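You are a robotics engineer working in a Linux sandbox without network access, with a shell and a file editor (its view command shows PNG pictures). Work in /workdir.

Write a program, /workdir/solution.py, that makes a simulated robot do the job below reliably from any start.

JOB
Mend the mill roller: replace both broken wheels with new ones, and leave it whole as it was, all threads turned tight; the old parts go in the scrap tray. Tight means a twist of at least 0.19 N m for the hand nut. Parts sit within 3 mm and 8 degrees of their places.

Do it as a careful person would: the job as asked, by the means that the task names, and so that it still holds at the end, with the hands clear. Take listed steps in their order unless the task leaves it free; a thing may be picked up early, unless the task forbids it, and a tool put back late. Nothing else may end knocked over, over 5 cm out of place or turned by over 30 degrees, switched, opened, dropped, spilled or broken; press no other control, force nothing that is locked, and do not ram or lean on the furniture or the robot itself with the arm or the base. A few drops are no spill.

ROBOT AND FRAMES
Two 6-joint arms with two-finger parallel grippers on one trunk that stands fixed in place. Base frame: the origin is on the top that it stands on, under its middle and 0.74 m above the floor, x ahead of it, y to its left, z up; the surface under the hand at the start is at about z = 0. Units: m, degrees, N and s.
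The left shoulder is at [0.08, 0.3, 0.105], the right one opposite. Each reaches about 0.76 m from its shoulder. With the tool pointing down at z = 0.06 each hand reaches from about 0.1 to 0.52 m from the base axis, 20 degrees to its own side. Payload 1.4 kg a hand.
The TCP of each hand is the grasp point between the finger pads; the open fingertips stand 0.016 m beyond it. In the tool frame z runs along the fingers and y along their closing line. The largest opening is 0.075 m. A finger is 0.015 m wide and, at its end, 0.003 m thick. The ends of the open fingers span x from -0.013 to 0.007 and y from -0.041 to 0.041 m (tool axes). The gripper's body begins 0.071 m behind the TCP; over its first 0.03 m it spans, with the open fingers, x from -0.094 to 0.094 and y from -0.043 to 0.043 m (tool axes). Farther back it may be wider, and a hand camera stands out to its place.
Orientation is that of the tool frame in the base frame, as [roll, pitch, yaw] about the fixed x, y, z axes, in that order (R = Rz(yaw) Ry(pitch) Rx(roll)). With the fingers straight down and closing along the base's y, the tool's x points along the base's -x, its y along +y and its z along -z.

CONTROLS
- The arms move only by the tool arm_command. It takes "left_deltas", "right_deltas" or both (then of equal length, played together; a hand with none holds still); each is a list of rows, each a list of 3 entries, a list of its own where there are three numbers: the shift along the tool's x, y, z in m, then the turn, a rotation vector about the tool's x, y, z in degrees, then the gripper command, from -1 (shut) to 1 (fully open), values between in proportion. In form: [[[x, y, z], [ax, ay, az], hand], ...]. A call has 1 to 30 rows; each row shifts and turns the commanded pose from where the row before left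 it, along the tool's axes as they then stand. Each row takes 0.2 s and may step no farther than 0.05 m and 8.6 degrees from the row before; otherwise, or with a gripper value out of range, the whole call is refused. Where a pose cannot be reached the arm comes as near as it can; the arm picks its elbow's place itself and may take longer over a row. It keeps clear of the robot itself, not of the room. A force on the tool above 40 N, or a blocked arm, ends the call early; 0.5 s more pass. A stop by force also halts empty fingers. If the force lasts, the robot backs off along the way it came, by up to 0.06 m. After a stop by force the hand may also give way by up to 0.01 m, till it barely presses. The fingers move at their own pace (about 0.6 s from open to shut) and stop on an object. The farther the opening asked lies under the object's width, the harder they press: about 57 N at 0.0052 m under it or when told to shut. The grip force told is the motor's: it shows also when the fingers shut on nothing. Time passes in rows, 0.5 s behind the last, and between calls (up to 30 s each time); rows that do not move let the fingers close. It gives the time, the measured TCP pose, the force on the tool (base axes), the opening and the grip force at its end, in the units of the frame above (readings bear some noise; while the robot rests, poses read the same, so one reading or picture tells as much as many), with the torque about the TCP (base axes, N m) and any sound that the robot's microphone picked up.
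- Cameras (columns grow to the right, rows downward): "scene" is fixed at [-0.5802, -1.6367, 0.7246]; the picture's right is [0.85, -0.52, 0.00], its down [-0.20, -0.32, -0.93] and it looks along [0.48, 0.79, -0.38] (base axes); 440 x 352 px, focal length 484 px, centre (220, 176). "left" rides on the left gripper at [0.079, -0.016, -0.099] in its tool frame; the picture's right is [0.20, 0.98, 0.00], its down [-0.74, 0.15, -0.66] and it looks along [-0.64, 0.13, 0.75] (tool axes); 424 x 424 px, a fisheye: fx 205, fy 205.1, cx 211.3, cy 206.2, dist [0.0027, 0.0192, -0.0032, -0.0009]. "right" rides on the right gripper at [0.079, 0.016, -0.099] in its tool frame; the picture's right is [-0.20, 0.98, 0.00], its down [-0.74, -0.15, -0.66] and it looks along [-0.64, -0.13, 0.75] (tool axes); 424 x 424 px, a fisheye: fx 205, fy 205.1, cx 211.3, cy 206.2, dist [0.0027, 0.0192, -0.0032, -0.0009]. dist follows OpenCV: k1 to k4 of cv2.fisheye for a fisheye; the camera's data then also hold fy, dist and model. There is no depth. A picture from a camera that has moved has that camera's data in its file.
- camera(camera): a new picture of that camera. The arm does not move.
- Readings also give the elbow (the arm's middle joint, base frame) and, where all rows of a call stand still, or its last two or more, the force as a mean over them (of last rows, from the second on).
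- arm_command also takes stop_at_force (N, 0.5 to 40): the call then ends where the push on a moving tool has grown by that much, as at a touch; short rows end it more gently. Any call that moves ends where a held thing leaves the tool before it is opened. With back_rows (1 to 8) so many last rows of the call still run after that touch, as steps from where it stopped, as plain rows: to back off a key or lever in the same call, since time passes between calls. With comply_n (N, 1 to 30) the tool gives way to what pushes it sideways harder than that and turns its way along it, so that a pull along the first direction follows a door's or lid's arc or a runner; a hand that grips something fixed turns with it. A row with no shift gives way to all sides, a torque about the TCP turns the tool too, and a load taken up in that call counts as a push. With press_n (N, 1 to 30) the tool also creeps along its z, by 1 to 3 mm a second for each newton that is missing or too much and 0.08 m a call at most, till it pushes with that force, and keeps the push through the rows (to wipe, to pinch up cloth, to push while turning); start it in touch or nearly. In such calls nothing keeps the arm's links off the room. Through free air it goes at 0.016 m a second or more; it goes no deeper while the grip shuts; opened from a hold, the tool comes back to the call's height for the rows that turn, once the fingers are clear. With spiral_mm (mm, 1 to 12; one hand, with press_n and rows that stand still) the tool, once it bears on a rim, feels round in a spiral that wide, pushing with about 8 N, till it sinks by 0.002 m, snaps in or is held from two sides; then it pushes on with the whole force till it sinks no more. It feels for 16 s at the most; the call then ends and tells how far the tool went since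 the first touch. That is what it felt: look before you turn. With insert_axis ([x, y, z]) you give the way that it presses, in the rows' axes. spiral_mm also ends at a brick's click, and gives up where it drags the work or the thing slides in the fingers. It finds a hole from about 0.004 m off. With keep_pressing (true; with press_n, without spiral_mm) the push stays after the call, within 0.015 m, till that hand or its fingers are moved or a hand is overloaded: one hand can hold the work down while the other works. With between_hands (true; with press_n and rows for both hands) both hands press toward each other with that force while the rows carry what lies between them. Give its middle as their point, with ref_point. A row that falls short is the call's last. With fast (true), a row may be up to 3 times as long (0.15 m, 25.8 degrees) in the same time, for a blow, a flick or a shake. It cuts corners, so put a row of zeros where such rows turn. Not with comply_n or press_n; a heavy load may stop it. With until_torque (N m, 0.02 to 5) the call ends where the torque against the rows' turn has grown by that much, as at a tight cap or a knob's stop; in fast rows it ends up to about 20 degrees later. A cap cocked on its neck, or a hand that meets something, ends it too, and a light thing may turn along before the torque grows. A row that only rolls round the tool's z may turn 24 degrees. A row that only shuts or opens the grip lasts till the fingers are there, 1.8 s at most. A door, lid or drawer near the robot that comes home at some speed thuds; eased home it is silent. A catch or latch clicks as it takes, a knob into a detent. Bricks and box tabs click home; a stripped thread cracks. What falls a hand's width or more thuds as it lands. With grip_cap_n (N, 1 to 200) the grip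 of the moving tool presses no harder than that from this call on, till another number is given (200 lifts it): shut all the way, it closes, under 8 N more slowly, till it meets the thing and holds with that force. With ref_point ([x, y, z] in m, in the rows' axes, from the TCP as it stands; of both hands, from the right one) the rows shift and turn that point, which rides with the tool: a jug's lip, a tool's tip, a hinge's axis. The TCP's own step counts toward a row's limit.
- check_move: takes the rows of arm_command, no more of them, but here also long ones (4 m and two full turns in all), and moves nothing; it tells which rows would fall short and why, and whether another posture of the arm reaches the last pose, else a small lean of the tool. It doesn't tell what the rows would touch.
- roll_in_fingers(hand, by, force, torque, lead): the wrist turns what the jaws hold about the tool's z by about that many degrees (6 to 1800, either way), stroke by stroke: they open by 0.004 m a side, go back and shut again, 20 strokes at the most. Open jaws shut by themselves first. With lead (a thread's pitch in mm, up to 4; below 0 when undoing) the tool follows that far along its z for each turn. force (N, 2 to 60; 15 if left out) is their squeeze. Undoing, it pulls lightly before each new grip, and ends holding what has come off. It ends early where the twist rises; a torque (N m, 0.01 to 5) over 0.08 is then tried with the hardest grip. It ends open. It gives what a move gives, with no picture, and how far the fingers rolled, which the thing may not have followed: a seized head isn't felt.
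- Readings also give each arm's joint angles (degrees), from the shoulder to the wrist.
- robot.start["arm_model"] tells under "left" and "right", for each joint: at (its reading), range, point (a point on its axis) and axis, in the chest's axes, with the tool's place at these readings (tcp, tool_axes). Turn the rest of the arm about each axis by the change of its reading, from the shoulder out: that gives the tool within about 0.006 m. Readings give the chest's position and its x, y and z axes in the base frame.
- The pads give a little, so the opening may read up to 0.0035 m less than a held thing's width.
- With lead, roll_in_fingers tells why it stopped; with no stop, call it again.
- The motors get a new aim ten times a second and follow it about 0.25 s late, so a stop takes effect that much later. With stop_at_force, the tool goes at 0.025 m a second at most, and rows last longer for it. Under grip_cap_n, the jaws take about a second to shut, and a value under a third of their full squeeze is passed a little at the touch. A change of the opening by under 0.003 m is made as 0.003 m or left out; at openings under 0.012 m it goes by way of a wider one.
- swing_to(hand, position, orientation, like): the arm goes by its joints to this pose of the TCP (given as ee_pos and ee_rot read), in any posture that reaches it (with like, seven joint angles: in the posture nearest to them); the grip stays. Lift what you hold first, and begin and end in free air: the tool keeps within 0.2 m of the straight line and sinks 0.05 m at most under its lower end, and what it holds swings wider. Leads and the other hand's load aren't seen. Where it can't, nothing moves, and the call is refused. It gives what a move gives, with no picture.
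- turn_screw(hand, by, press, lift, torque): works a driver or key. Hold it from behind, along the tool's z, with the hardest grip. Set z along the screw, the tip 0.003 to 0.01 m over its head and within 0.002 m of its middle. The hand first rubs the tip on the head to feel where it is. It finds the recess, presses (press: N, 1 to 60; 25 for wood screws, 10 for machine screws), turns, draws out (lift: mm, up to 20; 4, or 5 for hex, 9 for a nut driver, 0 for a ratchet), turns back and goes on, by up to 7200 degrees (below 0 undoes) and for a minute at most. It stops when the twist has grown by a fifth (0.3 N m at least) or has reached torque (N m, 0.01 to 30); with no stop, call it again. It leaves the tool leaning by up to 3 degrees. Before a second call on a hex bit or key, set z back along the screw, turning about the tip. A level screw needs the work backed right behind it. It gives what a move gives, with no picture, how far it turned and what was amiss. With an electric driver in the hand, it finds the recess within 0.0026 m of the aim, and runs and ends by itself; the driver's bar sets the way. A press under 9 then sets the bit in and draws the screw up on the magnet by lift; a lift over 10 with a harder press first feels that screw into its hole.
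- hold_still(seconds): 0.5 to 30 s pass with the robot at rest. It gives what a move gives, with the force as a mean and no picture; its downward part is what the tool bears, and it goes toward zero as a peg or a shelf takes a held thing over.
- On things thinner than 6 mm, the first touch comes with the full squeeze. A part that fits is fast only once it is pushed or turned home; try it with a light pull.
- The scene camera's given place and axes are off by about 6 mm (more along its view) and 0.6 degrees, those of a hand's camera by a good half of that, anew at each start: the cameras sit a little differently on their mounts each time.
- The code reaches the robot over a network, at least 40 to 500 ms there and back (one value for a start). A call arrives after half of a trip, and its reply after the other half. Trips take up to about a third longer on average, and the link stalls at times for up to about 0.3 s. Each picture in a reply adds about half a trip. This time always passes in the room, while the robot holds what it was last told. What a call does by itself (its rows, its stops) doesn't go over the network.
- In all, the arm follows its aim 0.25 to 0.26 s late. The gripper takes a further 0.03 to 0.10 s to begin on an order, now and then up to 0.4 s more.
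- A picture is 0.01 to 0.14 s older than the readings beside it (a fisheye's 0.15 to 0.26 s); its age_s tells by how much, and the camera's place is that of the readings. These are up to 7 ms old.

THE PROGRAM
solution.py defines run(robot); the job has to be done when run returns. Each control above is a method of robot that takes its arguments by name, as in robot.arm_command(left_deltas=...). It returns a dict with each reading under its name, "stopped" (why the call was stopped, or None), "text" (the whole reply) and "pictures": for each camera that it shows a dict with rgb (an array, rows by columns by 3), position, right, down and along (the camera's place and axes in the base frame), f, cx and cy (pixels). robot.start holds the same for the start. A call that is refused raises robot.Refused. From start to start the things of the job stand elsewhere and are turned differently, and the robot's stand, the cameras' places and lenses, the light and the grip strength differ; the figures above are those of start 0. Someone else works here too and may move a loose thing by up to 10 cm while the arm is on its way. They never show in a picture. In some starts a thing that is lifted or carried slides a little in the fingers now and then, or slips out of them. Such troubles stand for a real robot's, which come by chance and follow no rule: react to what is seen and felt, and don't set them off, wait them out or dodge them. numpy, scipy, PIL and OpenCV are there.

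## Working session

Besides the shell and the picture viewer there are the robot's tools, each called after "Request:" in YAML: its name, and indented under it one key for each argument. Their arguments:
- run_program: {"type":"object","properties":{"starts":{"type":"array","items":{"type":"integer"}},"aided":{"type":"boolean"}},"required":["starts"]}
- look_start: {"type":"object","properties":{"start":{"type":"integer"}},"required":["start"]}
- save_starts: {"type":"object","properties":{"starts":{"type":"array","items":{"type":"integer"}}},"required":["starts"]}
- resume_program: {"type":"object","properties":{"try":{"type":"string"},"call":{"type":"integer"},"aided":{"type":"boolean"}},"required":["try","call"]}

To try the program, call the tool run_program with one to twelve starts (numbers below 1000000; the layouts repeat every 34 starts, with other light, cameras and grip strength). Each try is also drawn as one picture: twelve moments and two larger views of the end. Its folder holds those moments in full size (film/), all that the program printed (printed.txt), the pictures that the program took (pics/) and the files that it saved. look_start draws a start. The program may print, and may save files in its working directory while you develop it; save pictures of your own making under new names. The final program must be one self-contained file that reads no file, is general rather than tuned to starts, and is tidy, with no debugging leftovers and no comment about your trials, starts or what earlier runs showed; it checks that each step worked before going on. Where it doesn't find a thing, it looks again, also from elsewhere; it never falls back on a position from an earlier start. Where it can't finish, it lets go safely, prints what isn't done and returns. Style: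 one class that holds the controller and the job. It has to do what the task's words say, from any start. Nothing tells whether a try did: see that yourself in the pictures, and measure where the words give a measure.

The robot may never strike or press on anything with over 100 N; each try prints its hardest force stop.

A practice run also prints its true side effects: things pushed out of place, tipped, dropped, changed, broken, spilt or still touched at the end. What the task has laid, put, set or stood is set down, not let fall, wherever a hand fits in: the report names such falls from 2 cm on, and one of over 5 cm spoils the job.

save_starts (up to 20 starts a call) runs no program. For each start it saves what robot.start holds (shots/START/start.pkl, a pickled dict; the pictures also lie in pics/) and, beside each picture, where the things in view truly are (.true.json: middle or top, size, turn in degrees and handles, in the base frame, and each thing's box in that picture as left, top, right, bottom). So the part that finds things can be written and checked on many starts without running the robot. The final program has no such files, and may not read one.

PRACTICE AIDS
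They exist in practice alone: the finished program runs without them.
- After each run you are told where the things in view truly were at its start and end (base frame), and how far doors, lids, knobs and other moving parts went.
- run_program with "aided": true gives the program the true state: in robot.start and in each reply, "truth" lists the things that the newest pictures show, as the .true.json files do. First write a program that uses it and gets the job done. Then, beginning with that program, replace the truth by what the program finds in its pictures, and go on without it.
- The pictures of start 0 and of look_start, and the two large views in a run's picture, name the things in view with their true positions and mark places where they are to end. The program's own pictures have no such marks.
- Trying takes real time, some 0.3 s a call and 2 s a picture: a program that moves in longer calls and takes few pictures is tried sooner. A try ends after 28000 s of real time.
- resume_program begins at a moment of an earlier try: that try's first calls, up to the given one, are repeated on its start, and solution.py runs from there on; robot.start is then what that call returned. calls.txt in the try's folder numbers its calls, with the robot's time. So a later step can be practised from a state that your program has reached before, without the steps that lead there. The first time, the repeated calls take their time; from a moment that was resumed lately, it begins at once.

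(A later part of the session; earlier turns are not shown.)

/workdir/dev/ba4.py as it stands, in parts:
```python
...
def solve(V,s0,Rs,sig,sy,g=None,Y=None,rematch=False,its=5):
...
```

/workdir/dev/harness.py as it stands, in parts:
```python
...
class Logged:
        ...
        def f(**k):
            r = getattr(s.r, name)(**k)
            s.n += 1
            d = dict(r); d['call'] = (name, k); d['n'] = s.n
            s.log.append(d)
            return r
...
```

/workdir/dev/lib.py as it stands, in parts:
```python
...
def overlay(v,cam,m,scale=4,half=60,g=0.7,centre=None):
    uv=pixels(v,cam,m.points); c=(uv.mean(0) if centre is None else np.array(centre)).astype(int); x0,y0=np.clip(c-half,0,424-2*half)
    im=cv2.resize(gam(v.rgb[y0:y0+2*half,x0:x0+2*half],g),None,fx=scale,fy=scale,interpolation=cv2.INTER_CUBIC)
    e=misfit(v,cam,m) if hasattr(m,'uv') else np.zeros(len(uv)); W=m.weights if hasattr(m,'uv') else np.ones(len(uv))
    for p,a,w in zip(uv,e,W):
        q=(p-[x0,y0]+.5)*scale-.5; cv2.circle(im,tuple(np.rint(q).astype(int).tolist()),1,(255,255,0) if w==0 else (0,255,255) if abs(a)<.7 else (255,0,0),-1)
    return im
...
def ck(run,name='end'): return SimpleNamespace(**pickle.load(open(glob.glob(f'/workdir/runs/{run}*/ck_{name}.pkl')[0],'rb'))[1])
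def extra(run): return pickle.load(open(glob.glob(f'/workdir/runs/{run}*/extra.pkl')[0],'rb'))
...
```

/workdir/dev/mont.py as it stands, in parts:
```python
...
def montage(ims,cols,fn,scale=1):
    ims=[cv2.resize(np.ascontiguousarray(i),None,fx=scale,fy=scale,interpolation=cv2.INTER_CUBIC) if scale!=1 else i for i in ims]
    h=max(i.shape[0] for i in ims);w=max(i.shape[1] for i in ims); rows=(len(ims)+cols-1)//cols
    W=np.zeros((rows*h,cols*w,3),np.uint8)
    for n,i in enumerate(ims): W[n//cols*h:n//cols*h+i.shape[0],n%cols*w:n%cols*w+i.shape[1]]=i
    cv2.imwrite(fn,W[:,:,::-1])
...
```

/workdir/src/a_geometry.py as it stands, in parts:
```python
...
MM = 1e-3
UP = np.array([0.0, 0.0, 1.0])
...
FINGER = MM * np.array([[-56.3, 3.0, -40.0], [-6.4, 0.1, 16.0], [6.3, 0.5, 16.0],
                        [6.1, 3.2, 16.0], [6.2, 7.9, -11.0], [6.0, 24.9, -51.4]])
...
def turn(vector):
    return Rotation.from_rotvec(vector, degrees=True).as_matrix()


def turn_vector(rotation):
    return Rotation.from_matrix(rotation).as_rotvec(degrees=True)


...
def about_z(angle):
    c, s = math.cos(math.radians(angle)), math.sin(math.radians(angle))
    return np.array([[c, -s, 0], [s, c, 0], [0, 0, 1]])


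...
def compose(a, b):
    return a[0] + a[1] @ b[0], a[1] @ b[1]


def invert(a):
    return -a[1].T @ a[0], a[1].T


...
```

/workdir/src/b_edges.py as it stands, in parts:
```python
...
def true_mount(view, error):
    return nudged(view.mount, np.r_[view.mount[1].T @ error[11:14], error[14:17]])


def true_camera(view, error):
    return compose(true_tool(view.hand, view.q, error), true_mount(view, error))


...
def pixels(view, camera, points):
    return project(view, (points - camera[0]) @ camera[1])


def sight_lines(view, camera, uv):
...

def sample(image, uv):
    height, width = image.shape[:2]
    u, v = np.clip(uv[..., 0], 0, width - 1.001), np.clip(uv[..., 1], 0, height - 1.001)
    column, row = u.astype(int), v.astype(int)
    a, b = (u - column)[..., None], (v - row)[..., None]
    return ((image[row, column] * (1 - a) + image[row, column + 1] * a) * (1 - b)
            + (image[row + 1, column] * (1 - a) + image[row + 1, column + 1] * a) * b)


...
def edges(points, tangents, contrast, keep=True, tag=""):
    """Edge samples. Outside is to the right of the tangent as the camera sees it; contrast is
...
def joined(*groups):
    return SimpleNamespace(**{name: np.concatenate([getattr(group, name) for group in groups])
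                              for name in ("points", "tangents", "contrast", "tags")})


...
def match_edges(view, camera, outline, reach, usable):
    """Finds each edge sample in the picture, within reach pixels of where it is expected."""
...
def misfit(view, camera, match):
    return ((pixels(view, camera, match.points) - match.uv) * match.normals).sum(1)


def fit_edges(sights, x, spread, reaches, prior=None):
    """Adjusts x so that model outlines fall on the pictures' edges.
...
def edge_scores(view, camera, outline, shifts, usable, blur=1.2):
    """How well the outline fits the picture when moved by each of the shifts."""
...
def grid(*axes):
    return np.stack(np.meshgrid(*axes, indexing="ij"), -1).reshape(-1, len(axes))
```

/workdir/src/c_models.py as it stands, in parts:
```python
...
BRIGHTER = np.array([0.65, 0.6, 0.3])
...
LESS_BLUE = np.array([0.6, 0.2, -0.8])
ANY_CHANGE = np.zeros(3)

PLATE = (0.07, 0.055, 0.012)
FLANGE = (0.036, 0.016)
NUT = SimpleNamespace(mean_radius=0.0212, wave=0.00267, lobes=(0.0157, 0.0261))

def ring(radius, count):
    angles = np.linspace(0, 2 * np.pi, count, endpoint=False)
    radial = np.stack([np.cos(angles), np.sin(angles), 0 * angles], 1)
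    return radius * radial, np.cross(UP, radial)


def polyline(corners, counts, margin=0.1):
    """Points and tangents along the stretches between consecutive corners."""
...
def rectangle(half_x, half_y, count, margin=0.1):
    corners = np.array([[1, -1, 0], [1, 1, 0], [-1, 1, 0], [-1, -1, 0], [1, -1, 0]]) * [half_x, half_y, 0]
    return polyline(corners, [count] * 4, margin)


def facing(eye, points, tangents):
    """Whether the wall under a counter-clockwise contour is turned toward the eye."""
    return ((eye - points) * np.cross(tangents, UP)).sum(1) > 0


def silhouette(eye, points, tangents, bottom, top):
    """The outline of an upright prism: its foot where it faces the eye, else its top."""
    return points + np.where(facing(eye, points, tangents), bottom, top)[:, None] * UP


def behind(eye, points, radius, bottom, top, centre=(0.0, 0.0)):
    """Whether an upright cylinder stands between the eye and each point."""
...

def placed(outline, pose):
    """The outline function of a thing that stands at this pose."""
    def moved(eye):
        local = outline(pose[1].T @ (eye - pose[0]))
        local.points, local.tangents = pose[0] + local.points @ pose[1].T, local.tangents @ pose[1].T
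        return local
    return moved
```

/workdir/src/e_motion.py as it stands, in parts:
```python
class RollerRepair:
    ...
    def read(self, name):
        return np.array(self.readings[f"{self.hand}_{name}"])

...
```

View /workdir/pics/a.png

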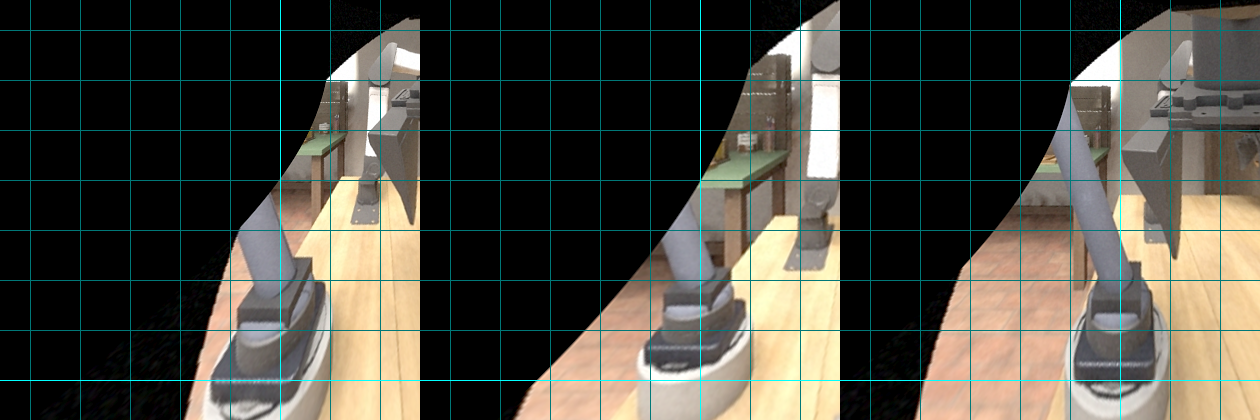

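```bash
cd /workdir && python3 - <<'E'
p='src/c_models.py'; s=open(p).read()
i=s.index('def placed')
s=s[:i]+'''def toothed(tooth, count, samples):
    """The contour of count teeth, each given by its corners as (radius in mm, angle)."""
    corners = [about_z(angle + 360 * k / count)[:, 0] * radius * MM for k in range(count) for radius, angle in tooth]
    return polyline(np.array(corners + corners[:1]), samples * count, 0.25)


def bore_outline(height, contrast):
    points, tangents = rectangle(BORE / 2, BORE / 2, 7, 0.15)
    return edges(points + height * UP, -tangents, contrast, tag="bore")


def wheel_outline(eye, contrast=LESS_PALE):
    """The top faces of a crusher wheel; its shiny sides take the colour of the table."""
    points, tangents = toothed(WHEEL.tooth, 8, [2, 2, 1, 3, 3])
    points = points + WHEEL.disc * UP
    teeth = edges(points, tangents, contrast, ~behind(eye, points, WHEEL.hub + MM, 0, WHEEL.height), "rim")
    points, tangents = ring(WHEEL.hub, 40)
    near = facing(eye, 1.6 * points, tangents)
    return joined(teeth, bore_outline(WHEEL.height, contrast),
                  edges(points + WHEEL.height * UP, tangents, contrast, near, "hub"),
                  edges(points + WHEEL.disc * UP, tangents, -contrast, near, "hub"))


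def spacer_outline(eye):
    points, tangents = ring(SPACER.radius, 48)
    return joined(edges(silhouette(eye, points, tangents, 0, SPACER.height), tangents, LESS_YELLOW, tag="rim"),
                  bore_outline(SPACER.height, LESS_YELLOW))


def gear_outline(eye):
    points, tangents = toothed(GEAR.tooth, 20, [1, 1, 1, 1])
    on_near_side = ((eye - points)[:, :2] * points[:, :2]).sum(1) > 0
    outer = facing(eye, points, tangents) == on_near_side
    return joined(edges(silhouette(eye, points, tangents, 0, GEAR.disc), tangents, BRIGHTER, outer, "rim"),
                  bore_outline(GEAR.height, LESS_BLUE))


'''+s[i:]
s=s.replace('ANY_CHANGE = np.zeros(3)\n','''LESS_PALE = np.array([0.1, -0.2, -0.95])
LESS_YELLOW = np.array([-0.3, -0.45, 0.85])
ANY_CHANGE = np.zeros(3)
''')
s=s.replace("NUT = Simple",'''BORE = 0.0166
WHEEL = SimpleNamespace(height=0.017, disc=0.008, hub=0.016, tooth=[(21, -19), (26, -8), (29, -1), (29, 5), (21, 8)])
SPACER = SimpleNamespace(height=0.0098, radius=0.015)
GEAR = SimpleNamespace(height=0.015, disc=0.01, tooth=[(25, -5), (28, -2), (28, 2), (25, 5)])
NUT = Simple''')
open(p,'w').write(s)
p='src/b_edges.py'; s=open(p).read()
s=s.replace('''def sample(image, uv):''','''def all_pixels(view):
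    return grid(np.arange(view.rgb.shape[0]), np.arange(view.rgb.shape[1]))[:, ::-1].reshape(*view.rgb.shape[:2], 2)


def lens_mask(view):
    uv = all_pixels(view)
    size = np.array(view.rgb.shape[1::-1])
    return (np.linalg.norm(uv - size / 2, axis=-1) < 0.525 * size[0]) & ((uv > 3) & (uv < size - 4)).all(-1)


def open_mask(view, error):
    """The pixels that show the room and not the hand."""
    mount = true_mount(view, error)
    rays = sight_lines(view, mount, all_pixels(view)[::4, ::4])
    hand = np.kron(rays[..., 2] < -0.6 * rays[..., 0], np.ones((4, 4))).astype(np.uint8)
    corners = np.concatenate([FINGER, FINGER * [1, 0, 1], MM * np.array([[-75, 0, -60], [6, 27, -60]])])
    for side in (-1, 1):
        uv = pixels(view, mount, (corners + [0, view.gap / 2, 0]) * [1, side, 1])
        cv2.fillConvexPoly(hand, cv2.convexHull(np.rint(uv).astype(np.int32)), 1)
    return lens_mask(view) & (cv2.dilate(hand, np.ones((5, 5), np.uint8)) == 0)


def sample(image, uv):''')
open(p,'w').write(s)
E
cd dev && cat > m1.py <<'E'
from lib import *
import lib
J=ck('011'); e=J.arms['right'].error; S=J.S
A={r:extra(r)['V'] for r in ('011','012','013','014')}
def onT(r,i,c,yaw): v=A[r][i]; return v,compose(invert((np.array(c),about_z(yaw))),true_camera(v,e))
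def over(r,i,z,yaw=-90): return onT(r,i,[0.225,-0.2,z],yaw)
kind=sys.argv[1]
if kind=='wheel':
    L=[onT('012',i,[0.083,-0.079,0],171) for i in (2,3,4)]+[onT('013',i,[0.083,-0.079,0],171) for i in (1,2,3,4,5)]+[onT('013',i,[0.301,-0.008,0],81) for i in (25,26,27,28,29)]+[over('013',7,0.168),over('013',31,0.168,-85)]
    x0=np.r_[16,16.6,8,17,np.ravel(WHEEL.tooth)]; sp=np.r_[1,1,1,0.3,[1,3]*5]
    def setp(x): WHEEL.hub=x[0]*MM; lib.BORE=x[1]*MM; WHEEL.disc=x[2]*MM; WHEEL.height=x[3]*MM; WHEEL.tooth=x[4:14].reshape(5,2)
    fn=wheel_outline
elif kind=='spacer':
    L=[onT('013',i,[0.239,-0.087,0],-72) for i in (13,14,15,16,17)]+[onT('014',i,[0.355,-0.259,0],-113) for i in (1,2,3,4,5)]+[over('013',19,0.168),over('014',7,0.168)]
    x0=np.r_[15,16.6,9.8]; sp=np.r_[1,1,1]
    def setp(x): SPACER.radius=x[0]*MM; lib.BORE=x[1]*MM; SPACER.height=x[2]*MM
    fn=spacer_outline
else:
    L=[onT('014',i,[0.335,-0.351,0],-120) for i in (13,14,15,16,17)]+[over('014',19,0.168),over('011',6,0.133),over('011',7,0.133),over('011',8,0.133),over('011',9,0.133)]
    x0=np.r_[16.6,10,15,np.ravel(GEAR.tooth)]; sp=np.r_[1,1,0.3,[1,3]*4]
    def setp(x): lib.BORE=x[0]*MM; GEAR.disc=x[1]*MM; GEAR.height=x[2]*MM; GEAR.tooth=x[3:11].reshape(4,2)
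    fn=gear_outline
x=x0.copy(); U=[open_mask(v,e) for v,c in L]; C=[c for v,c in L]
def mv(c,y): return compose(invert((MM*y[:3],turn(y[3:]))),c)
for it in range(5):
    setp(x); M=[]; JJ=[];RR=[]
    for k,(v,_) in enumerate(L):
        if it==0:
            D=MM*grid(np.arange(-5,5.1,0.7),np.arange(-5,5.1,0.7),[0]); C[k]=mv(C[k],np.r_[D[edge_scores(v,C[k],fn(C[k][0]),D,U[k]).argmax()]/MM,0,0,0])
        c=C[k]; f=fit_edges([(v,lambda y:mv(c,y),fn,U[k])],np.zeros(6),[2,2,1,.5,.5,3],(3,2) if it==0 else (2,)); C[k]=c=mv(c,f.x)
        ol=fn(c[0]); n=len(ol.points); tg=ol.tags; ol.tags=np.arange(n); m=match_edges(v,c,ol,2,U[k]); M.append(m); r=misfit(v,c,m); w=np.sqrt(m.weights/(1+(r/.4)**2))
        Jp=np.stack([(misfit(v,mv(c,d*1e-3),m)-r)/1e-3 for d in np.eye(6)],1)*w[:,None]; Js=[]
        for d in np.eye(len(x)):
            setp(x+d*1e-4); P=fn(c[0]).points; Js.append((((pixels(v,c,P[m.tags])-m.uv)*m.normals).sum(1)-r)/1e-4*w)
        setp(x); Js=np.stack(Js,1)
        Q=np.eye(len(r))-Jp@np.linalg.inv(Jp.T@Jp+np.diag(0.1/np.array([2,2,1,.5,.5,3])**2))@Jp.T
        JJ.append(Js.T@Q@Js); RR.append(Js.T@Q@(r*w))
        if it==4: print(k,((compose(L[k][1],invert(c))[0])/MM).round(1),turn_vector(compose(L[k][1],invert(c))[1]).round(1),{a:round(float(b),2) for a,b in f.shares.items()},np.median(np.abs(r)).round(2))
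    x=x-np.linalg.solve(sum(JJ)+np.diag(0.1/sp**2),sum(RR)+0.1*(x-x0)/sp**2)
print(x.round(2))
idx={'wheel':(0,4,5,7,11,13),'spacer':(0,1,3,4,8,10),'gear':(0,1,3,4,5,7)}[kind]
montage([overlay(L[k][0],C[k],M[k],4 if kind!='spacer' else 6,55 if kind!='spacer' else 36) for k in idx],3,f'../pics/{kind}.png')
E
for k in wheel spacer gear; do python3 m1.py $k; done
```

```text
0 [ 0.6  0.5 -0.7] [ 0.5 -0.2  0.2] {'bore': 1.0, 'hub': 1.0, 'rim': 1.0} 0.13
1 [ 1.9 -0.2 -0.5] [ 0.4 -0.4  0.3] {'bore': 1.0, 'hub': 1.0, 'rim': 1.0} 0.09
2 [ 1.3  0.2 -1.1] [ 0.5 -0.2  0.1] {'bore': 1.0, 'rim': 1.0} 0.1
3 [ 0.2 -1.2 -1.8] [-0.3 -0.1  0.2] {'bore': 1.0, 'hub': 0.97, 'rim': 0.96} 0.16
4 [ 1.7 -0.4 -0.3] [0.  0.4 0.2] {'bore': 1.0, 'hub': 0.59, 'rim': 0.88} 0.26
5 [ 2.8 -0.2  0.6] [0.  0.6 0.6] {'bore': 1.0, 'hub': 0.41, 'rim': 0.77} 0.3
6 [ 1.3 -1.   0.7] [-1.5  1.8  1. ] {'bore': 0.93, 'hub': 0.35, 'rim': 0.88} 0.39
7 [1.7 0.5 0.9] [-1.3  1.1  0.2] {'bore': 0.96, 'hub': 0.22, 'rim': 0.93} 0.31
8 [-1.4  0.2 -3.6] [0.5 0.2 0.1] {'bore': 1.0, 'hub': 0.89, 'rim': 0.97} 0.18
9 [-2.3  1.  -2.6] [ 0.2 -0.4  0.2] {'bore': 1.0, 'hub': 0.62, 'rim': 0.99} 0.19
10 [-2.4  0.9 -2.3] [-0.3 -0.5  0.5] {'bore': 1.0, 'hub': 0.32, 'rim': 0.83} 0.26
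11 [-1.8  1.3 -1.5] [-0.1 -0.7  0.6] {'bore': 1.0, 'hub': 0.35, 'rim': 0.9} 0.25
12 [-1.2  1.1 -1.5] [-0.9 -0.8  0.4] {'bore': 1.0, 'hub': 0.19, 'rim': 0.93} 0.28
13 [-0.7 -0.5  0.1] [0.1 2.2 1.1] {'bore': 0.71, 'hub': 0.22, 'rim': 0.76} 0.44
14 [-1.4  2.4 -2.5] [1.6 2.  0.1] {'bore': 0.54, 'hub': 0.31, 'rim': 0.79} 0.57
[ 15.52  16.49   7.21  17.07  20.76 -19.91  26.53  -7.11  28.4   -0.61  28.54   5.5   20.83   9.28]
0 [ 0.3  1.9 -5.7] [-0.2  0.   0.5] {'bore': 0.82, 'rim': 0.94} 0.24
1 [-0.3 -0.2 -2.9] [-0.6 -0.   0.4] {'bore': 1.0, 'rim': 0.9} 0.13
2 [-0.  -0.4 -2.2] [-0.7 -0.1  0.6] {'bore': 1.0, 'rim': 0.92} 0.1
3 [-0.1 -0.2 -1. ] [-0.5  0.2  1.3] {'bore': 0.96, 'rim': 0.96} 0.12
4 [-0.4 -0.5 -1. ] [-1.2  0.5  0.6] {'bore': 0.96, 'rim': 0.97} 0.12
5 [ 1.2  1.1 -3.9] [-0.5 -0.3  0.5] {'bore': 0.96, 'rim': 0.65} 0.25
6 [ 0.3  0.7 -3.5] [-0.2 -0.2 -0.2] {'bore': 0.96, 'rim': 0.85} 0.09
7 [ 1.6  1.  -2.4] [-0.7 -0.6  0.3] {'bore': 0.93, 'rim': 0.92} 0.13
8 [ 1.2  1.  -1.7] [-0.6 -0.   0.5] {'bore': 0.86, 'rim': 1.0} 0.12
9 [ 0.8 -0.1 -1. ] [-0.9 -0.3  1.2] {'bore': 0.96, 'rim': 0.94} 0.13
10 [-0.8  1.4 -1.2] [0.4 0.3 1.9] {'bore': 0.46, 'rim': 0.55} 0.43
11 [-0.1 -0.8 -0.9] [ 0.5  0.1 -0.9] {'bore': 0.5, 'rim': 0.59} 0.4
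[14.74 16.62  9.35]
0 [ 1.9 -1.6 -1.3] [-1.  -0.6 -0.9] {'rim': 0.77, 'bore': 0.75} 0.17
1 [ 1.9 -2.1 -0.3] [-1.2 -0.7 -1. ] {'rim': 0.82, 'bore': 0.71} 0.2
2 [ 2.  -2.5 -0.3] [-1.5 -1.2 -1.3] {'rim': 0.73, 'bore': 0.5} 0.31
3 [-3.3  1.4 -0.3] [-0.1  0.9 -2.4] {'rim': 0.26, 'bore': 0.14} 1.06
4 [-3.6 -0.2  1.8] [0.3 0.9 1.2] {'rim': 0.33, 'bore': 0.14} 1.19
5 [ 0.8 -3.2 -0.1] [-0.8 -0.6 -0.6] {'rim': 0.89, 'bore': 0.57} 0.21
6 [ 0.4  0.6 -0.2] [-0.9  0.3 -0.2] {'rim': 0.74, 'bore': 0.04} 0.34
7 [-2.  -4.5  2.8] [1.1 0.4 0.7] {'rim': 0.62, 'bore': 0.11} 0.6
8 [1.6 0.7 0.6] [-0.3  0.  -0.2] {'rim': 0.65, 'bore': 0.07} 0.4
9 [ 2.5 -3.6  1.6] [1.3 1.2 0.6] {'rim': 0.53, 'bore': 0.07} 0.98
[16.93  9.12 14.65 25.56 -4.45 28.08 -1.38 28.26  2.71 25.76  6.02]
```

Request:
save_starts:
  starts: [75,109,143,177,36,48,51,1000,2001,3002,4003,5004,6005,7006,8007,9008,54,56,58,46]

```text
start 75: the simulator could not run this start; take another
shots/109: start.pkl, pics/000_scene.true.json, pics/000_right.true.json, pics/000_left.true.json
shots/143: start.pkl, pics/000_scene.true.json, pics/000_right.true.json, pics/000_left.true.json
shots/177: start.pkl, pics/000_scene.true.json, pics/000_right.true.json, pics/000_left.true.json
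shots/36: start.pkl, pics/000_scene.true.json, pics/000_right.true.json, pics/000_left.true.json
shots/48: start.pkl, pics/000_scene.true.json, pics/000_right.true.json, pics/000_left.true.json
shots/51: start.pkl, pics/000_scene.true.json, pics/000_right.true.json, pics/000_left.true.json
shots/1000: start.pkl, pics/000_scene.true.json, pics/000_right.true.json, pics/000_left.true.json
shots/2001: start.pkl, pics/000_scene.true.json, pics/000_right.true.json, pics/000_left.true.json
shots/3002: start.pkl, pics/000_scene.true.json, pics/000_right.true.json, pics/000_left.true.json
shots/4003: start.pkl, pics/000_scene.true.json, pics/000_right.true.json, pics/000_left.true.json
shots/5004: start.pkl, pics/000_scene.true.json, pics/000_right.true.json, pics/000_left.true.json
shots/6005: start.pkl, pics/000_scene.true.json, pics/000_right.true.json, pics/000_left.true.json
shots/7006: start.pkl, pics/000_scene.true.json, pics/000_right.true.json, pics/000_left.true.json
shots/8007: start.pkl, pics/000_scene.true.json, pics/000_right.true.json, pics/000_left.true.json
shots/9008: start.pkl, pics/000_scene.true.json, pics/000_right.true.json, pics/000_left.true.json
shots/54: start.pkl, pics/000_scene.true.json, pics/000_right.true.json, pics/000_left.true.json
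shots/56: start.pkl, pics/000_scene.true.json, pics/000_right.true.json, pics/000_left.true.json
shots/58: start.pkl, pics/000_scene.true.json, pics/000_right.true.json, pics/000_left.true.json
shots/46: start.pkl, pics/000_scene.true.json, pics/000_right.true.json, pics/000_left.true.json
```

```bash
cd /workdir && ls -la . src dev && cat mk.sh && cat src/a_geometry.py src/b_edges.py
```

```text
.:
total 72
drwxr-xr-x  9 agent agent  4096 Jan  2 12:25 .
drwxr-xr-x 22 root  root   4096 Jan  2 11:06 ..
drwxr-xr-x  2 agent agent  4096 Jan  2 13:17 __pycache__
drwxr-xr-x  2 agent agent  4096 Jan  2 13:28 dev
-rwxr-xr-x  1 agent agent   107 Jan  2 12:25 mk.sh
drwxr-xr-x  2 agent agent  4096 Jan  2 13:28 pics
drwxr-xr-x 19 agent agent  4096 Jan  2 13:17 runs
drwxr-xr-x 56 agent agent  4096 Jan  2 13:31 shots
-rw-r--r--  1 agent agent 27542 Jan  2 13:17 solution.py
drwxr-xr-x  2 agent agent  4096 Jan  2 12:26 src
drwxr-xr-x  3 agent agent  4096 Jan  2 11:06 start0
-rw-r--r--  1 agent agent  1053 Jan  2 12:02 summ.py

dev:
total 315400
drwxr-xr-x 2 agent agent      4096 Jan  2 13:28 .
drwxr-xr-x 9 agent agent      4096 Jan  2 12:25 ..
-rw-r--r-- 1 agent agent      1792 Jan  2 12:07 ba0.py
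-rw-r--r-- 1 agent agent      3029 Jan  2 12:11 ba1.py
-rw-r--r-- 1 agent agent       848 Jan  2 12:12 ba2.py
-rw-r--r-- 1 agent agent      1707 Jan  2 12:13 ba3.py
-rw-r--r-- 1 agent agent      2630 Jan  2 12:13 ba4.py
-rw-r--r-- 1 agent agent       377 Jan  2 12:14 ba5.py
-rw-r--r-- 1 agent agent      1254 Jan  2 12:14 ba6.py
-rw-r--r-- 1 agent agent      3036 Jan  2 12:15 base.py
-rw-r--r-- 1 agent agent       886 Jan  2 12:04 e1.py
-rw-r--r-- 1 agent agent      1700 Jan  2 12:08 e2.py
-rw-r--r-- 1 agent agent       622 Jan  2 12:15 e3.py
-rw-r--r-- 1 agent agent      3292 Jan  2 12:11 edge.py
-rw-r--r-- 1 agent agent       395 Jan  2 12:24 feas.py
-rw-r--r-- 1 agent agent      4443 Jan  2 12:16 fing.py
-rw-r--r-- 1 agent agent      3190 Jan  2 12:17 fing2.py
-rw-r--r-- 1 agent agent      1446 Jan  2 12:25 harness.py
-rw-r--r-- 1 agent agent      1998 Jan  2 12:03 kin.py
-rw-r--r-- 1 agent agent       554 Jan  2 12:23 lag.py
-rw-r--r-- 1 agent agent      3754 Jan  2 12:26 lib.py
-rw-r--r-- 1 agent agent      3114 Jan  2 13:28 m1.py
-rw-r--r-- 1 agent agent      1250 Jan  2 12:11 mont.py
-rw-r--r-- 1 agent agent 322645265 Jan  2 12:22 n1.pkl
-rw-r--r-- 1 agent agent      2188 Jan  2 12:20 n1.py
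-rw-r--r-- 1 agent agent       934 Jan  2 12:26 n2.py
-rw-r--r-- 1 agent agent      2060 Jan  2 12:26 n3.py
-rw-r--r-- 1 agent agent     58216 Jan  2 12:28 n4.pkl
-rw-r--r-- 1 agent agent       836 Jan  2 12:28 n4.py
-rw-r--r-- 1 agent agent     83560 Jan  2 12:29 n5.pkl
-rw-r--r-- 1 agent agent      2658 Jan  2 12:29 n5.py
-rw-r--r-- 1 agent agent       388 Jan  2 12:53 p1.py
-rw-r--r-- 1 agent agent       630 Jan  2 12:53 p2.py
-rw-r--r-- 1 agent agent       758 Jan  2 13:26 p3.py
-rw-r--r-- 1 agent agent       531 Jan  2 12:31 sh.py
-rw-r--r-- 1 agent agent       513 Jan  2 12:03 t1.py
-rw-r--r-- 1 agent agent      1255 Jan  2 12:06 vis.py
-rw-r--r-- 1 agent agent      2709 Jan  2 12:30 x1.py
-rw-r--r-- 1 agent agent      1113 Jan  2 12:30 x2.py
-rw-r--r-- 1 agent agent       995 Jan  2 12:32 x3.py
-rw-r--r-- 1 agent agent      2865 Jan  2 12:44 x4.py
-rw-r--r-- 1 agent agent      2768 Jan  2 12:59 x5.py
-rw-r--r-- 1 agent agent      3699 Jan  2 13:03 x6.py
-rw-r--r-- 1 agent agent      1403 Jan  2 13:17 x7.py

src:
total 40
drwxr-xr-x 2 agent agent 4096 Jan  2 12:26 .
drwxr-xr-x 9 agent agent 4096 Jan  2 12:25 ..
-rw-r--r-- 1 agent agent 6200 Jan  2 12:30 a_geometry.py
-rw-r--r-- 1 agent agent 8887 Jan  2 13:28 b_edges.py
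-rw-r--r-- 1 agent agent 6171 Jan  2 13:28 c_models.py
-rw-r--r-- 1 agent agent 3872 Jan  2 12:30 e_motion.py
#!/bin/bash
cd /workdir; cat src/*.py dev/harness.py "$@" > solution.py; python3 -m py_compile solution.py
"""Mend the mill roller: take it apart, scrap the two broken wheels, build it up with new ones.

The arms' readings are some millimetres and degrees off, so each arm is calibrated against what
its hand camera sees, and every grasp and insertion is aimed by fitting part outlines to pictures.
Lengths are in metres and angles in degrees; a pose is a pair (position, rotation matrix).
"""
import itertools
import math
from types import SimpleNamespace

import cv2
import numpy as np
from scipy import ndimage
from scipy.spatial.transform import Rotation

MM = 1e-3
UP = np.array([0.0, 0.0, 1.0])
STILL = (np.zeros(3), np.zeros(3))

# The robot.
HANDS = ("left", "right")
INWARD = {"left": -1, "right": 1}
FOOT = {"left": np.array([0.06, 0.3, 0.0]), "right": np.array([0.06, -0.3, 0.0])}
SHOULDER = np.array([0.02, 0.0, 0.105])
UPPER_ARM = np.array([0.0, 0.0, 0.264])
FOREARM = np.array([0.245, 0.0, 0.06])
WRIST = np.array([0.0, 0.0, -0.074])
HAND = np.array([-0.044, 0.0, -0.1663])
HAND_WEIGHT = np.array([-0.044, 0.0, -0.075])
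JOINT_YIELD = np.array([1.5, 2.9, 5.0, 20.0])
POINT_DOWN = np.diag([-1.0, 1.0, -1.0])
JOINT_MIN = np.array([-148.0, -88.0, 2.0, -88.0, 2.0, -118.0])
JOINT_MAX = np.array([173.0, 118.0, 175.0, 88.0, 178.0, 118.0])
FULL_GAP = 0.075
TIP = 0.016
FINGER = MM * np.array([[-56.3, 3.0, -40.0], [-6.4, 0.1, 16.0], [6.3, 0.5, 16.0],
                        [6.1, 3.2, 16.0], [6.2, 7.9, -11.0], [6.0, 24.9, -51.4]])
# An arm's errors: six joint zeros, the foot's shift (mm) and tilt, the camera's shift (mm) and turn,
# and how much more than JOINT_YIELD the four loaded joints give.
ERROR_SPREAD = np.r_[1.0, 1.5, 1.5, 2.5, 2.0, 3.0, 10, 10, 3, 1.0, 1.5, 4, 3, 5, [0.25] * 3, [0.25] * 4]
MOUNT = slice(11, 17)


# ---------------------------------------------------------------- poses and arm kinematics

def turn(vector):
    return Rotation.from_rotvec(vector, degrees=True).as_matrix()


def turn_vector(rotation):
    return Rotation.from_matrix(rotation).as_rotvec(degrees=True)


def about_x(angle):
    c, s = math.cos(math.radians(angle)), math.sin(math.radians(angle))
    return np.array([[1, 0, 0], [0, c, -s], [0, s, c]])


def about_y(angle):
    c, s = math.cos(math.radians(angle)), math.sin(math.radians(angle))
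    return np.array([[c, 0, s], [0, 1, 0], [-s, 0, c]])


def about_z(angle):
    c, s = math.cos(math.radians(angle)), math.sin(math.radians(angle))
    return np.array([[c, -s, 0], [s, c, 0], [0, 0, 1]])


def wrap(angle, period=360.0):
    return (angle + period / 2) % period - period / 2


def bearing(vector):
    return math.degrees(math.atan2(vector[1], vector[0]))


def compose(a, b):
    return a[0] + a[1] @ b[0], a[1] @ b[1]


def invert(a):
    return -a[1].T @ a[0], a[1].T


def shifted(pose, shift):
    return pose[0] + shift, pose[1]


def nudged(pose, x):
    """The pose moved by x[:3] (mm) and turned by x[3:], both along its own axes."""
    return compose(pose, (MM * x[:3], turn(x[3:])))


def attitude(heading, lean):
    """Fingers down, leaning toward the heading; they close level and across it."""
    return about_z(heading) @ about_y(-lean) @ POINT_DOWN


def arm_chain(hand, q):
    """Shoulder, elbow, wrist and the tool's pose for six joint angles."""
    side = INWARD[hand]
    frame = about_z(side * q[0])
    shoulder = FOOT[hand] + frame @ SHOULDER
    elbow = shoulder + frame @ about_y(q[1]) @ UPPER_ARM
    wrist = elbow + frame @ about_y(q[1] + q[2] - 90) @ FOREARM
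    frame = frame @ about_y(q[1] + q[2] + q[3] - 180)
    palm = frame @ about_x(-side * (q[4] - 90)) @ about_z(-side * q[5])
    return shoulder, elbow, wrist, (wrist + frame @ WRIST + palm @ HAND, palm @ POINT_DOWN)


def joint_angles(hand, pose):
    """The elbow-up joint angles for a tool pose, or None beyond the arm's length."""
    side = INWARD[hand]
    palm = pose[1] @ POINT_DOWN
    centre = pose[0] - palm @ HAND - FOOT[hand]
    swing = bearing(centre)
    pitch, sway, roll = Rotation.from_matrix(about_z(-swing) @ palm).as_euler("YXZ", degrees=True)
    x, _, z = about_z(-swing) @ centre - about_y(pitch) @ WRIST - SHOULDER
    upper, fore = UPPER_ARM[2], np.linalg.norm(FOREARM)
    cosine = (x * x + z * z - upper ** 2 - fore ** 2) / (2 * upper * fore)
    if abs(cosine) > 1:
        return None
    bend = math.acos(cosine)
    lift = math.degrees(math.atan2(x, z) - math.atan2(fore * math.sin(bend), upper + fore * cosine))
    elbow = math.degrees(bend + math.atan2(FOREARM[2], FOREARM[0]))
    return np.array([side * swing, lift, elbow, pitch + 180 - lift - elbow, 90 - side * sway, -side * roll])


def foot_error(hand, error):
    tilt = about_x(error[9]) @ about_y(error[10])
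    return FOOT[hand] - tilt @ FOOT[hand] + MM * error[6:9], tilt


def joint_errors(hand, q, error):
    """True minus read joint angles: the zeros are off, and the joints yield to the arm's weight."""
    shoulder, elbow, wrist, (tcp, axes) = arm_chain(hand, q)
    outward, sideways, _ = about_z(INWARD[hand] * q[0]).T
    palm = tcp + axes @ HAND_WEIGHT
    loads = np.array([(palm + 0.6 * wrist + elbow - 2.6 * shoulder) @ outward,
                      (palm + 0.6 * wrist - 1.6 * elbow) @ outward,
                      (palm - wrist) @ outward, (palm - wrist) @ sideways * INWARD[hand]])
    return error[:6] + np.r_[0, JOINT_YIELD * (1 + error[17:21]) * loads, 0]


def true_tool(hand, q, error):
    return compose(foot_error(hand, error), arm_chain(hand, q + joint_errors(hand, q, error))[3])


def motor_angles(hand, pose, error):
    """The joint readings at which the tool truly has this pose, or None."""
    q = joint_angles(hand, compose(invert(foot_error(hand, error)), pose))
    return None if q is None else q - joint_errors(hand, q - joint_errors(hand, q, error), error)


def between(a, b, share):
    return a[0] + share * (b[0] - a[0]), a[1] @ turn(share * turn_vector(a[1].T @ b[1]))


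def apart(a, b):
    """Distance and angle between two poses."""
    return np.linalg.norm(a[0] - b[0]), np.linalg.norm(turn_vector(a[1].T @ b[1]))


def swung(pose, centre, angle):
    """The pose turned about the vertical through centre."""
    return centre + about_z(angle) @ (pose[0] - centre), about_z(angle) @ pose[1]


# ---------------------------------------------------------------- pictures and edge fitting

def camera_pose(picture):
    axes = np.stack([picture["right"], picture["down"], picture["along"]], 1)
    return np.array(picture["position"]), Rotation.from_matrix(axes).as_matrix()


def true_mount(view, error):
    return nudged(view.mount, np.r_[view.mount[1].T @ error[11:14], error[14:17]])


def true_camera(view, error):
    return compose(true_tool(view.hand, view.q, error), true_mount(view, error))


def project(view, points):
    """Pixels of points given in the camera's axes."""
    radius = np.hypot(points[..., 0], points[..., 1]) + 1e-12
    angle = np.arctan2(radius, points[..., 2])
    bent = angle * np.polyval([*view.dist[::-1], 1.0], angle * angle)
    return view.centre + view.focal * points[..., :2] * (bent / radius)[..., None]


def pixels(view, camera, points):
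    return project(view, (points - camera[0]) @ camera[1])


def sight_lines(view, camera, uv):
    offset = (np.asarray(uv, float) - view.centre) / view.focal
    bent = np.linalg.norm(offset, axis=-1, keepdims=True) + 1e-12
    angle = bent
    for _ in range(8):
        angle = bent / np.polyval([*view.dist[::-1], 1.0], angle * angle)
    return np.concatenate([offset / bent * np.sin(angle), np.cos(angle)], -1) @ camera[1].T


def on_level(view, camera, uv, height):
    ray = sight_lines(view, camera, uv)
    return camera[0] + ray * ((height - camera[0][2]) / np.minimum(ray[..., 2:], -1e-6))


def all_pixels(view):
    return grid(np.arange(view.rgb.shape[0]), np.arange(view.rgb.shape[1]))[:, ::-1].reshape(*view.rgb.shape[:2], 2)


def lens_mask(view):
    uv = all_pixels(view)
    size = np.array(view.rgb.shape[1::-1])
    return (np.linalg.norm(uv - size / 2, axis=-1) < 0.525 * size[0]) & ((uv > 3) & (uv < size - 4)).all(-1)


def open_mask(view, error):
    """The pixels that show the room and not the hand."""
    mount = true_mount(view, error)
    rays = sight_lines(view, mount, all_pixels(view)[::4, ::4])
    hand = np.kron(rays[..., 2] < -0.6 * rays[..., 0], np.ones((4, 4))).astype(np.uint8)
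    corners = np.concatenate([FINGER, FINGER * [1, 0, 1], MM * np.array([[-75, 0, -60], [6, 27, -60]])])
    for side in (-1, 1):
        uv = pixels(view, mount, (corners + [0, view.gap / 2, 0]) * [1, side, 1])
        cv2.fillConvexPoly(hand, cv2.convexHull(np.rint(uv).astype(np.int32)), 1)
    return lens_mask(view) & (cv2.dilate(hand, np.ones((5, 5), np.uint8)) == 0)


def sample(image, uv):
    height, width = image.shape[:2]
    u, v = np.clip(uv[..., 0], 0, width - 1.001), np.clip(uv[..., 1], 0, height - 1.001)
    column, row = u.astype(int), v.astype(int)
    a, b = (u - column)[..., None], (v - row)[..., None]
    return ((image[row, column] * (1 - a) + image[row, column + 1] * a) * (1 - b)
            + (image[row + 1, column] * (1 - a) + image[row + 1, column + 1] * a) * b)


def within(mask, uv):
    column, row = np.rint(uv[..., 0]).astype(int), np.rint(uv[..., 1]).astype(int)
    inside = (column >= 0) & (row >= 0) & (column < mask.shape[1]) & (row < mask.shape[0])
    return inside & mask[row * inside, column * inside]


def edges(points, tangents, contrast, keep=True, tag=""):
    """Edge samples. Outside is to the right of the tangent as the camera sees it; contrast is
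    the colour change expected from inside to outside, or zeros for any change."""
    points = np.asarray(points, float)
    keep = np.broadcast_to(keep, len(points))
    return SimpleNamespace(points=points[keep], tangents=np.broadcast_to(tangents, points.shape)[keep],
                           contrast=np.broadcast_to(contrast, points.shape)[keep],
                           tags=np.full(keep.sum(), tag, object))


def joined(*groups):
    return SimpleNamespace(**{name: np.concatenate([getattr(group, name) for group in groups])
                              for name in ("points", "tangents", "contrast", "tags")})


def edge_pixels(view, camera, outline):
    """Where the edge samples lie in the picture, and their outward normals there."""
    uv = pixels(view, camera, outline.points)
    along = pixels(view, camera, outline.points + 1e-4 * outline.tangents) - uv
    along /= np.linalg.norm(along, axis=1, keepdims=True) + 1e-12
    return uv, along[:, ::-1] * [-1, 1]


def edge_strengths(view, uv, normals, contrast, steps):
    """How strongly the colour changes as expected, at each step along each normal."""
    across = normals[:, ::-1] * [1, -1]
    spots = (uv[:, None, None] + steps[None, :, None, None] * normals[:, None, None]
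             + np.array([-0.7, 0, 0.7])[None, None, :, None] * across[:, None, None])
    profile = sample(view.rgb, spots).mean(2)
    slope = 2 * ndimage.gaussian_filter1d(profile, 1.2, axis=1, order=1)
    signed = (slope * contrast[:, None]).sum(-1)
    strength = np.where(contrast.any(1)[:, None], signed, np.linalg.norm(slope, axis=-1))
    return strength / (profile.mean((1, 2))[:, None] + 20)


def match_edges(view, camera, outline, reach, usable):
    """Finds each edge sample in the picture, within reach pixels of where it is expected."""
    uv, normals = edge_pixels(view, camera, outline)
    shown = within(usable, uv)
    uv, normals = uv[shown], normals[shown]
    steps = np.arange(-reach - 2, reach + 2.01, 0.5)
    strength = edge_strengths(view, uv, normals, outline.contrast[shown], steps)
    score = strength * np.exp(-0.5 * (steps / reach) ** 2)
    score[:, :4] = score[:, -4:] = -1
    rows, best = np.arange(len(uv)), score.argmax(1)
    before, peak, after = strength[rows, best - 1], strength[rows, best], strength[rows, best + 1]
    offset = 0.5 * (before - after) / np.minimum(before - 2 * peak + after, -1e-9)
    found = (np.abs(offset) <= 1) & (peak > 0.025)
    return SimpleNamespace(points=outline.points[shown], normals=normals, tags=outline.tags[shown],
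                           uv=uv + (steps[best] + 0.5 * np.clip(offset, -1, 1))[:, None] * normals,
                           weights=found * np.clip(peak / 0.08, 0, 1))


def misfit(view, camera, match):
    return ((pixels(view, camera, match.points) - match.uv) * match.normals).sum(1)


def fit_edges(sights, x, spread, reaches, prior=None):
    """Adjusts x so that model outlines fall on the pictures' edges.

    A sight is (view, camera, outline, usable): camera(x) is the camera's pose in the model's
    frame, outline(eye) the edges seen from there, usable the pixels that may show them.
    """
    x, spread = np.array(x, float), np.asarray(spread, float)
    prior = x.copy() if prior is None else prior
    for reach in reaches:
        matches = [match_edges(view, camera(x), outline(camera(x)[0]), reach, usable)
                   for view, camera, outline, usable in sights]
        trust = np.concatenate([match.weights for match in matches])

        def misfits(y):
            return np.concatenate([misfit(view, camera(y), match)
                                   for (view, camera, _, _), match in zip(sights, matches)])

        errors = misfits(x)
        slopes = np.stack([misfits(x + step) - errors for step in 0.01 * np.diag(spread)], 1) / 0.01
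        step = np.zeros(len(x))
        for scale in (0.6 * reach, 0.4 * reach, 0.25 * reach, 0.2 * reach):
            weights = trust / (1 + ((errors + slopes @ step) / scale) ** 2) / 0.5 ** 2
            stiffness = slopes.T @ (weights[:, None] * slopes) + np.eye(len(x))
            step = -np.linalg.solve(stiffness, slopes.T @ (weights * errors) + (x - prior) / spread)
        x += step * spread
    errors = misfits(x)
    good = (np.abs(errors) < 0.7) & (trust > 0)
    tags = np.concatenate([match.tags for match in matches])
    return SimpleNamespace(x=x, good=int(good.sum()), share=good.sum() / max(len(good), 1),
                           shares={tag: good[tags == tag].mean() for tag in set(tags)},
                           spread=spread * np.sqrt(np.diag(np.linalg.inv(stiffness))), matches=matches)


def edge_scores(view, camera, outline, shifts, usable, blur=1.2):
    """How well the outline fits the picture when moved by each of the shifts."""
    smooth = cv2.GaussianBlur(view.rgb.astype(np.float32), (0, 0), blur)
    level = smooth.mean(2, keepdims=True) + 20
    slopes = np.dstack([np.gradient(smooth, axis=1) / level, np.gradient(smooth, axis=0) / level])
    normals = edge_pixels(view, camera, outline)[1]
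    uv = pixels(view, camera, outline.points[None] + shifts[:, None])
    found = sample(slopes, uv)
    slope = found[..., :3] * normals[:, :1] + found[..., 3:] * normals[:, 1:]
    strength = np.where(outline.contrast.any(1), (slope * outline.contrast).sum(-1),
                        np.linalg.norm(slope, axis=-1))
    return (np.clip(strength / 0.15, -1, 1) * within(usable, uv)).mean(1)


def grid(*axes):
    return np.stack(np.meshgrid(*axes, indexing="ij"), -1).reshape(-1, len(axes))
```

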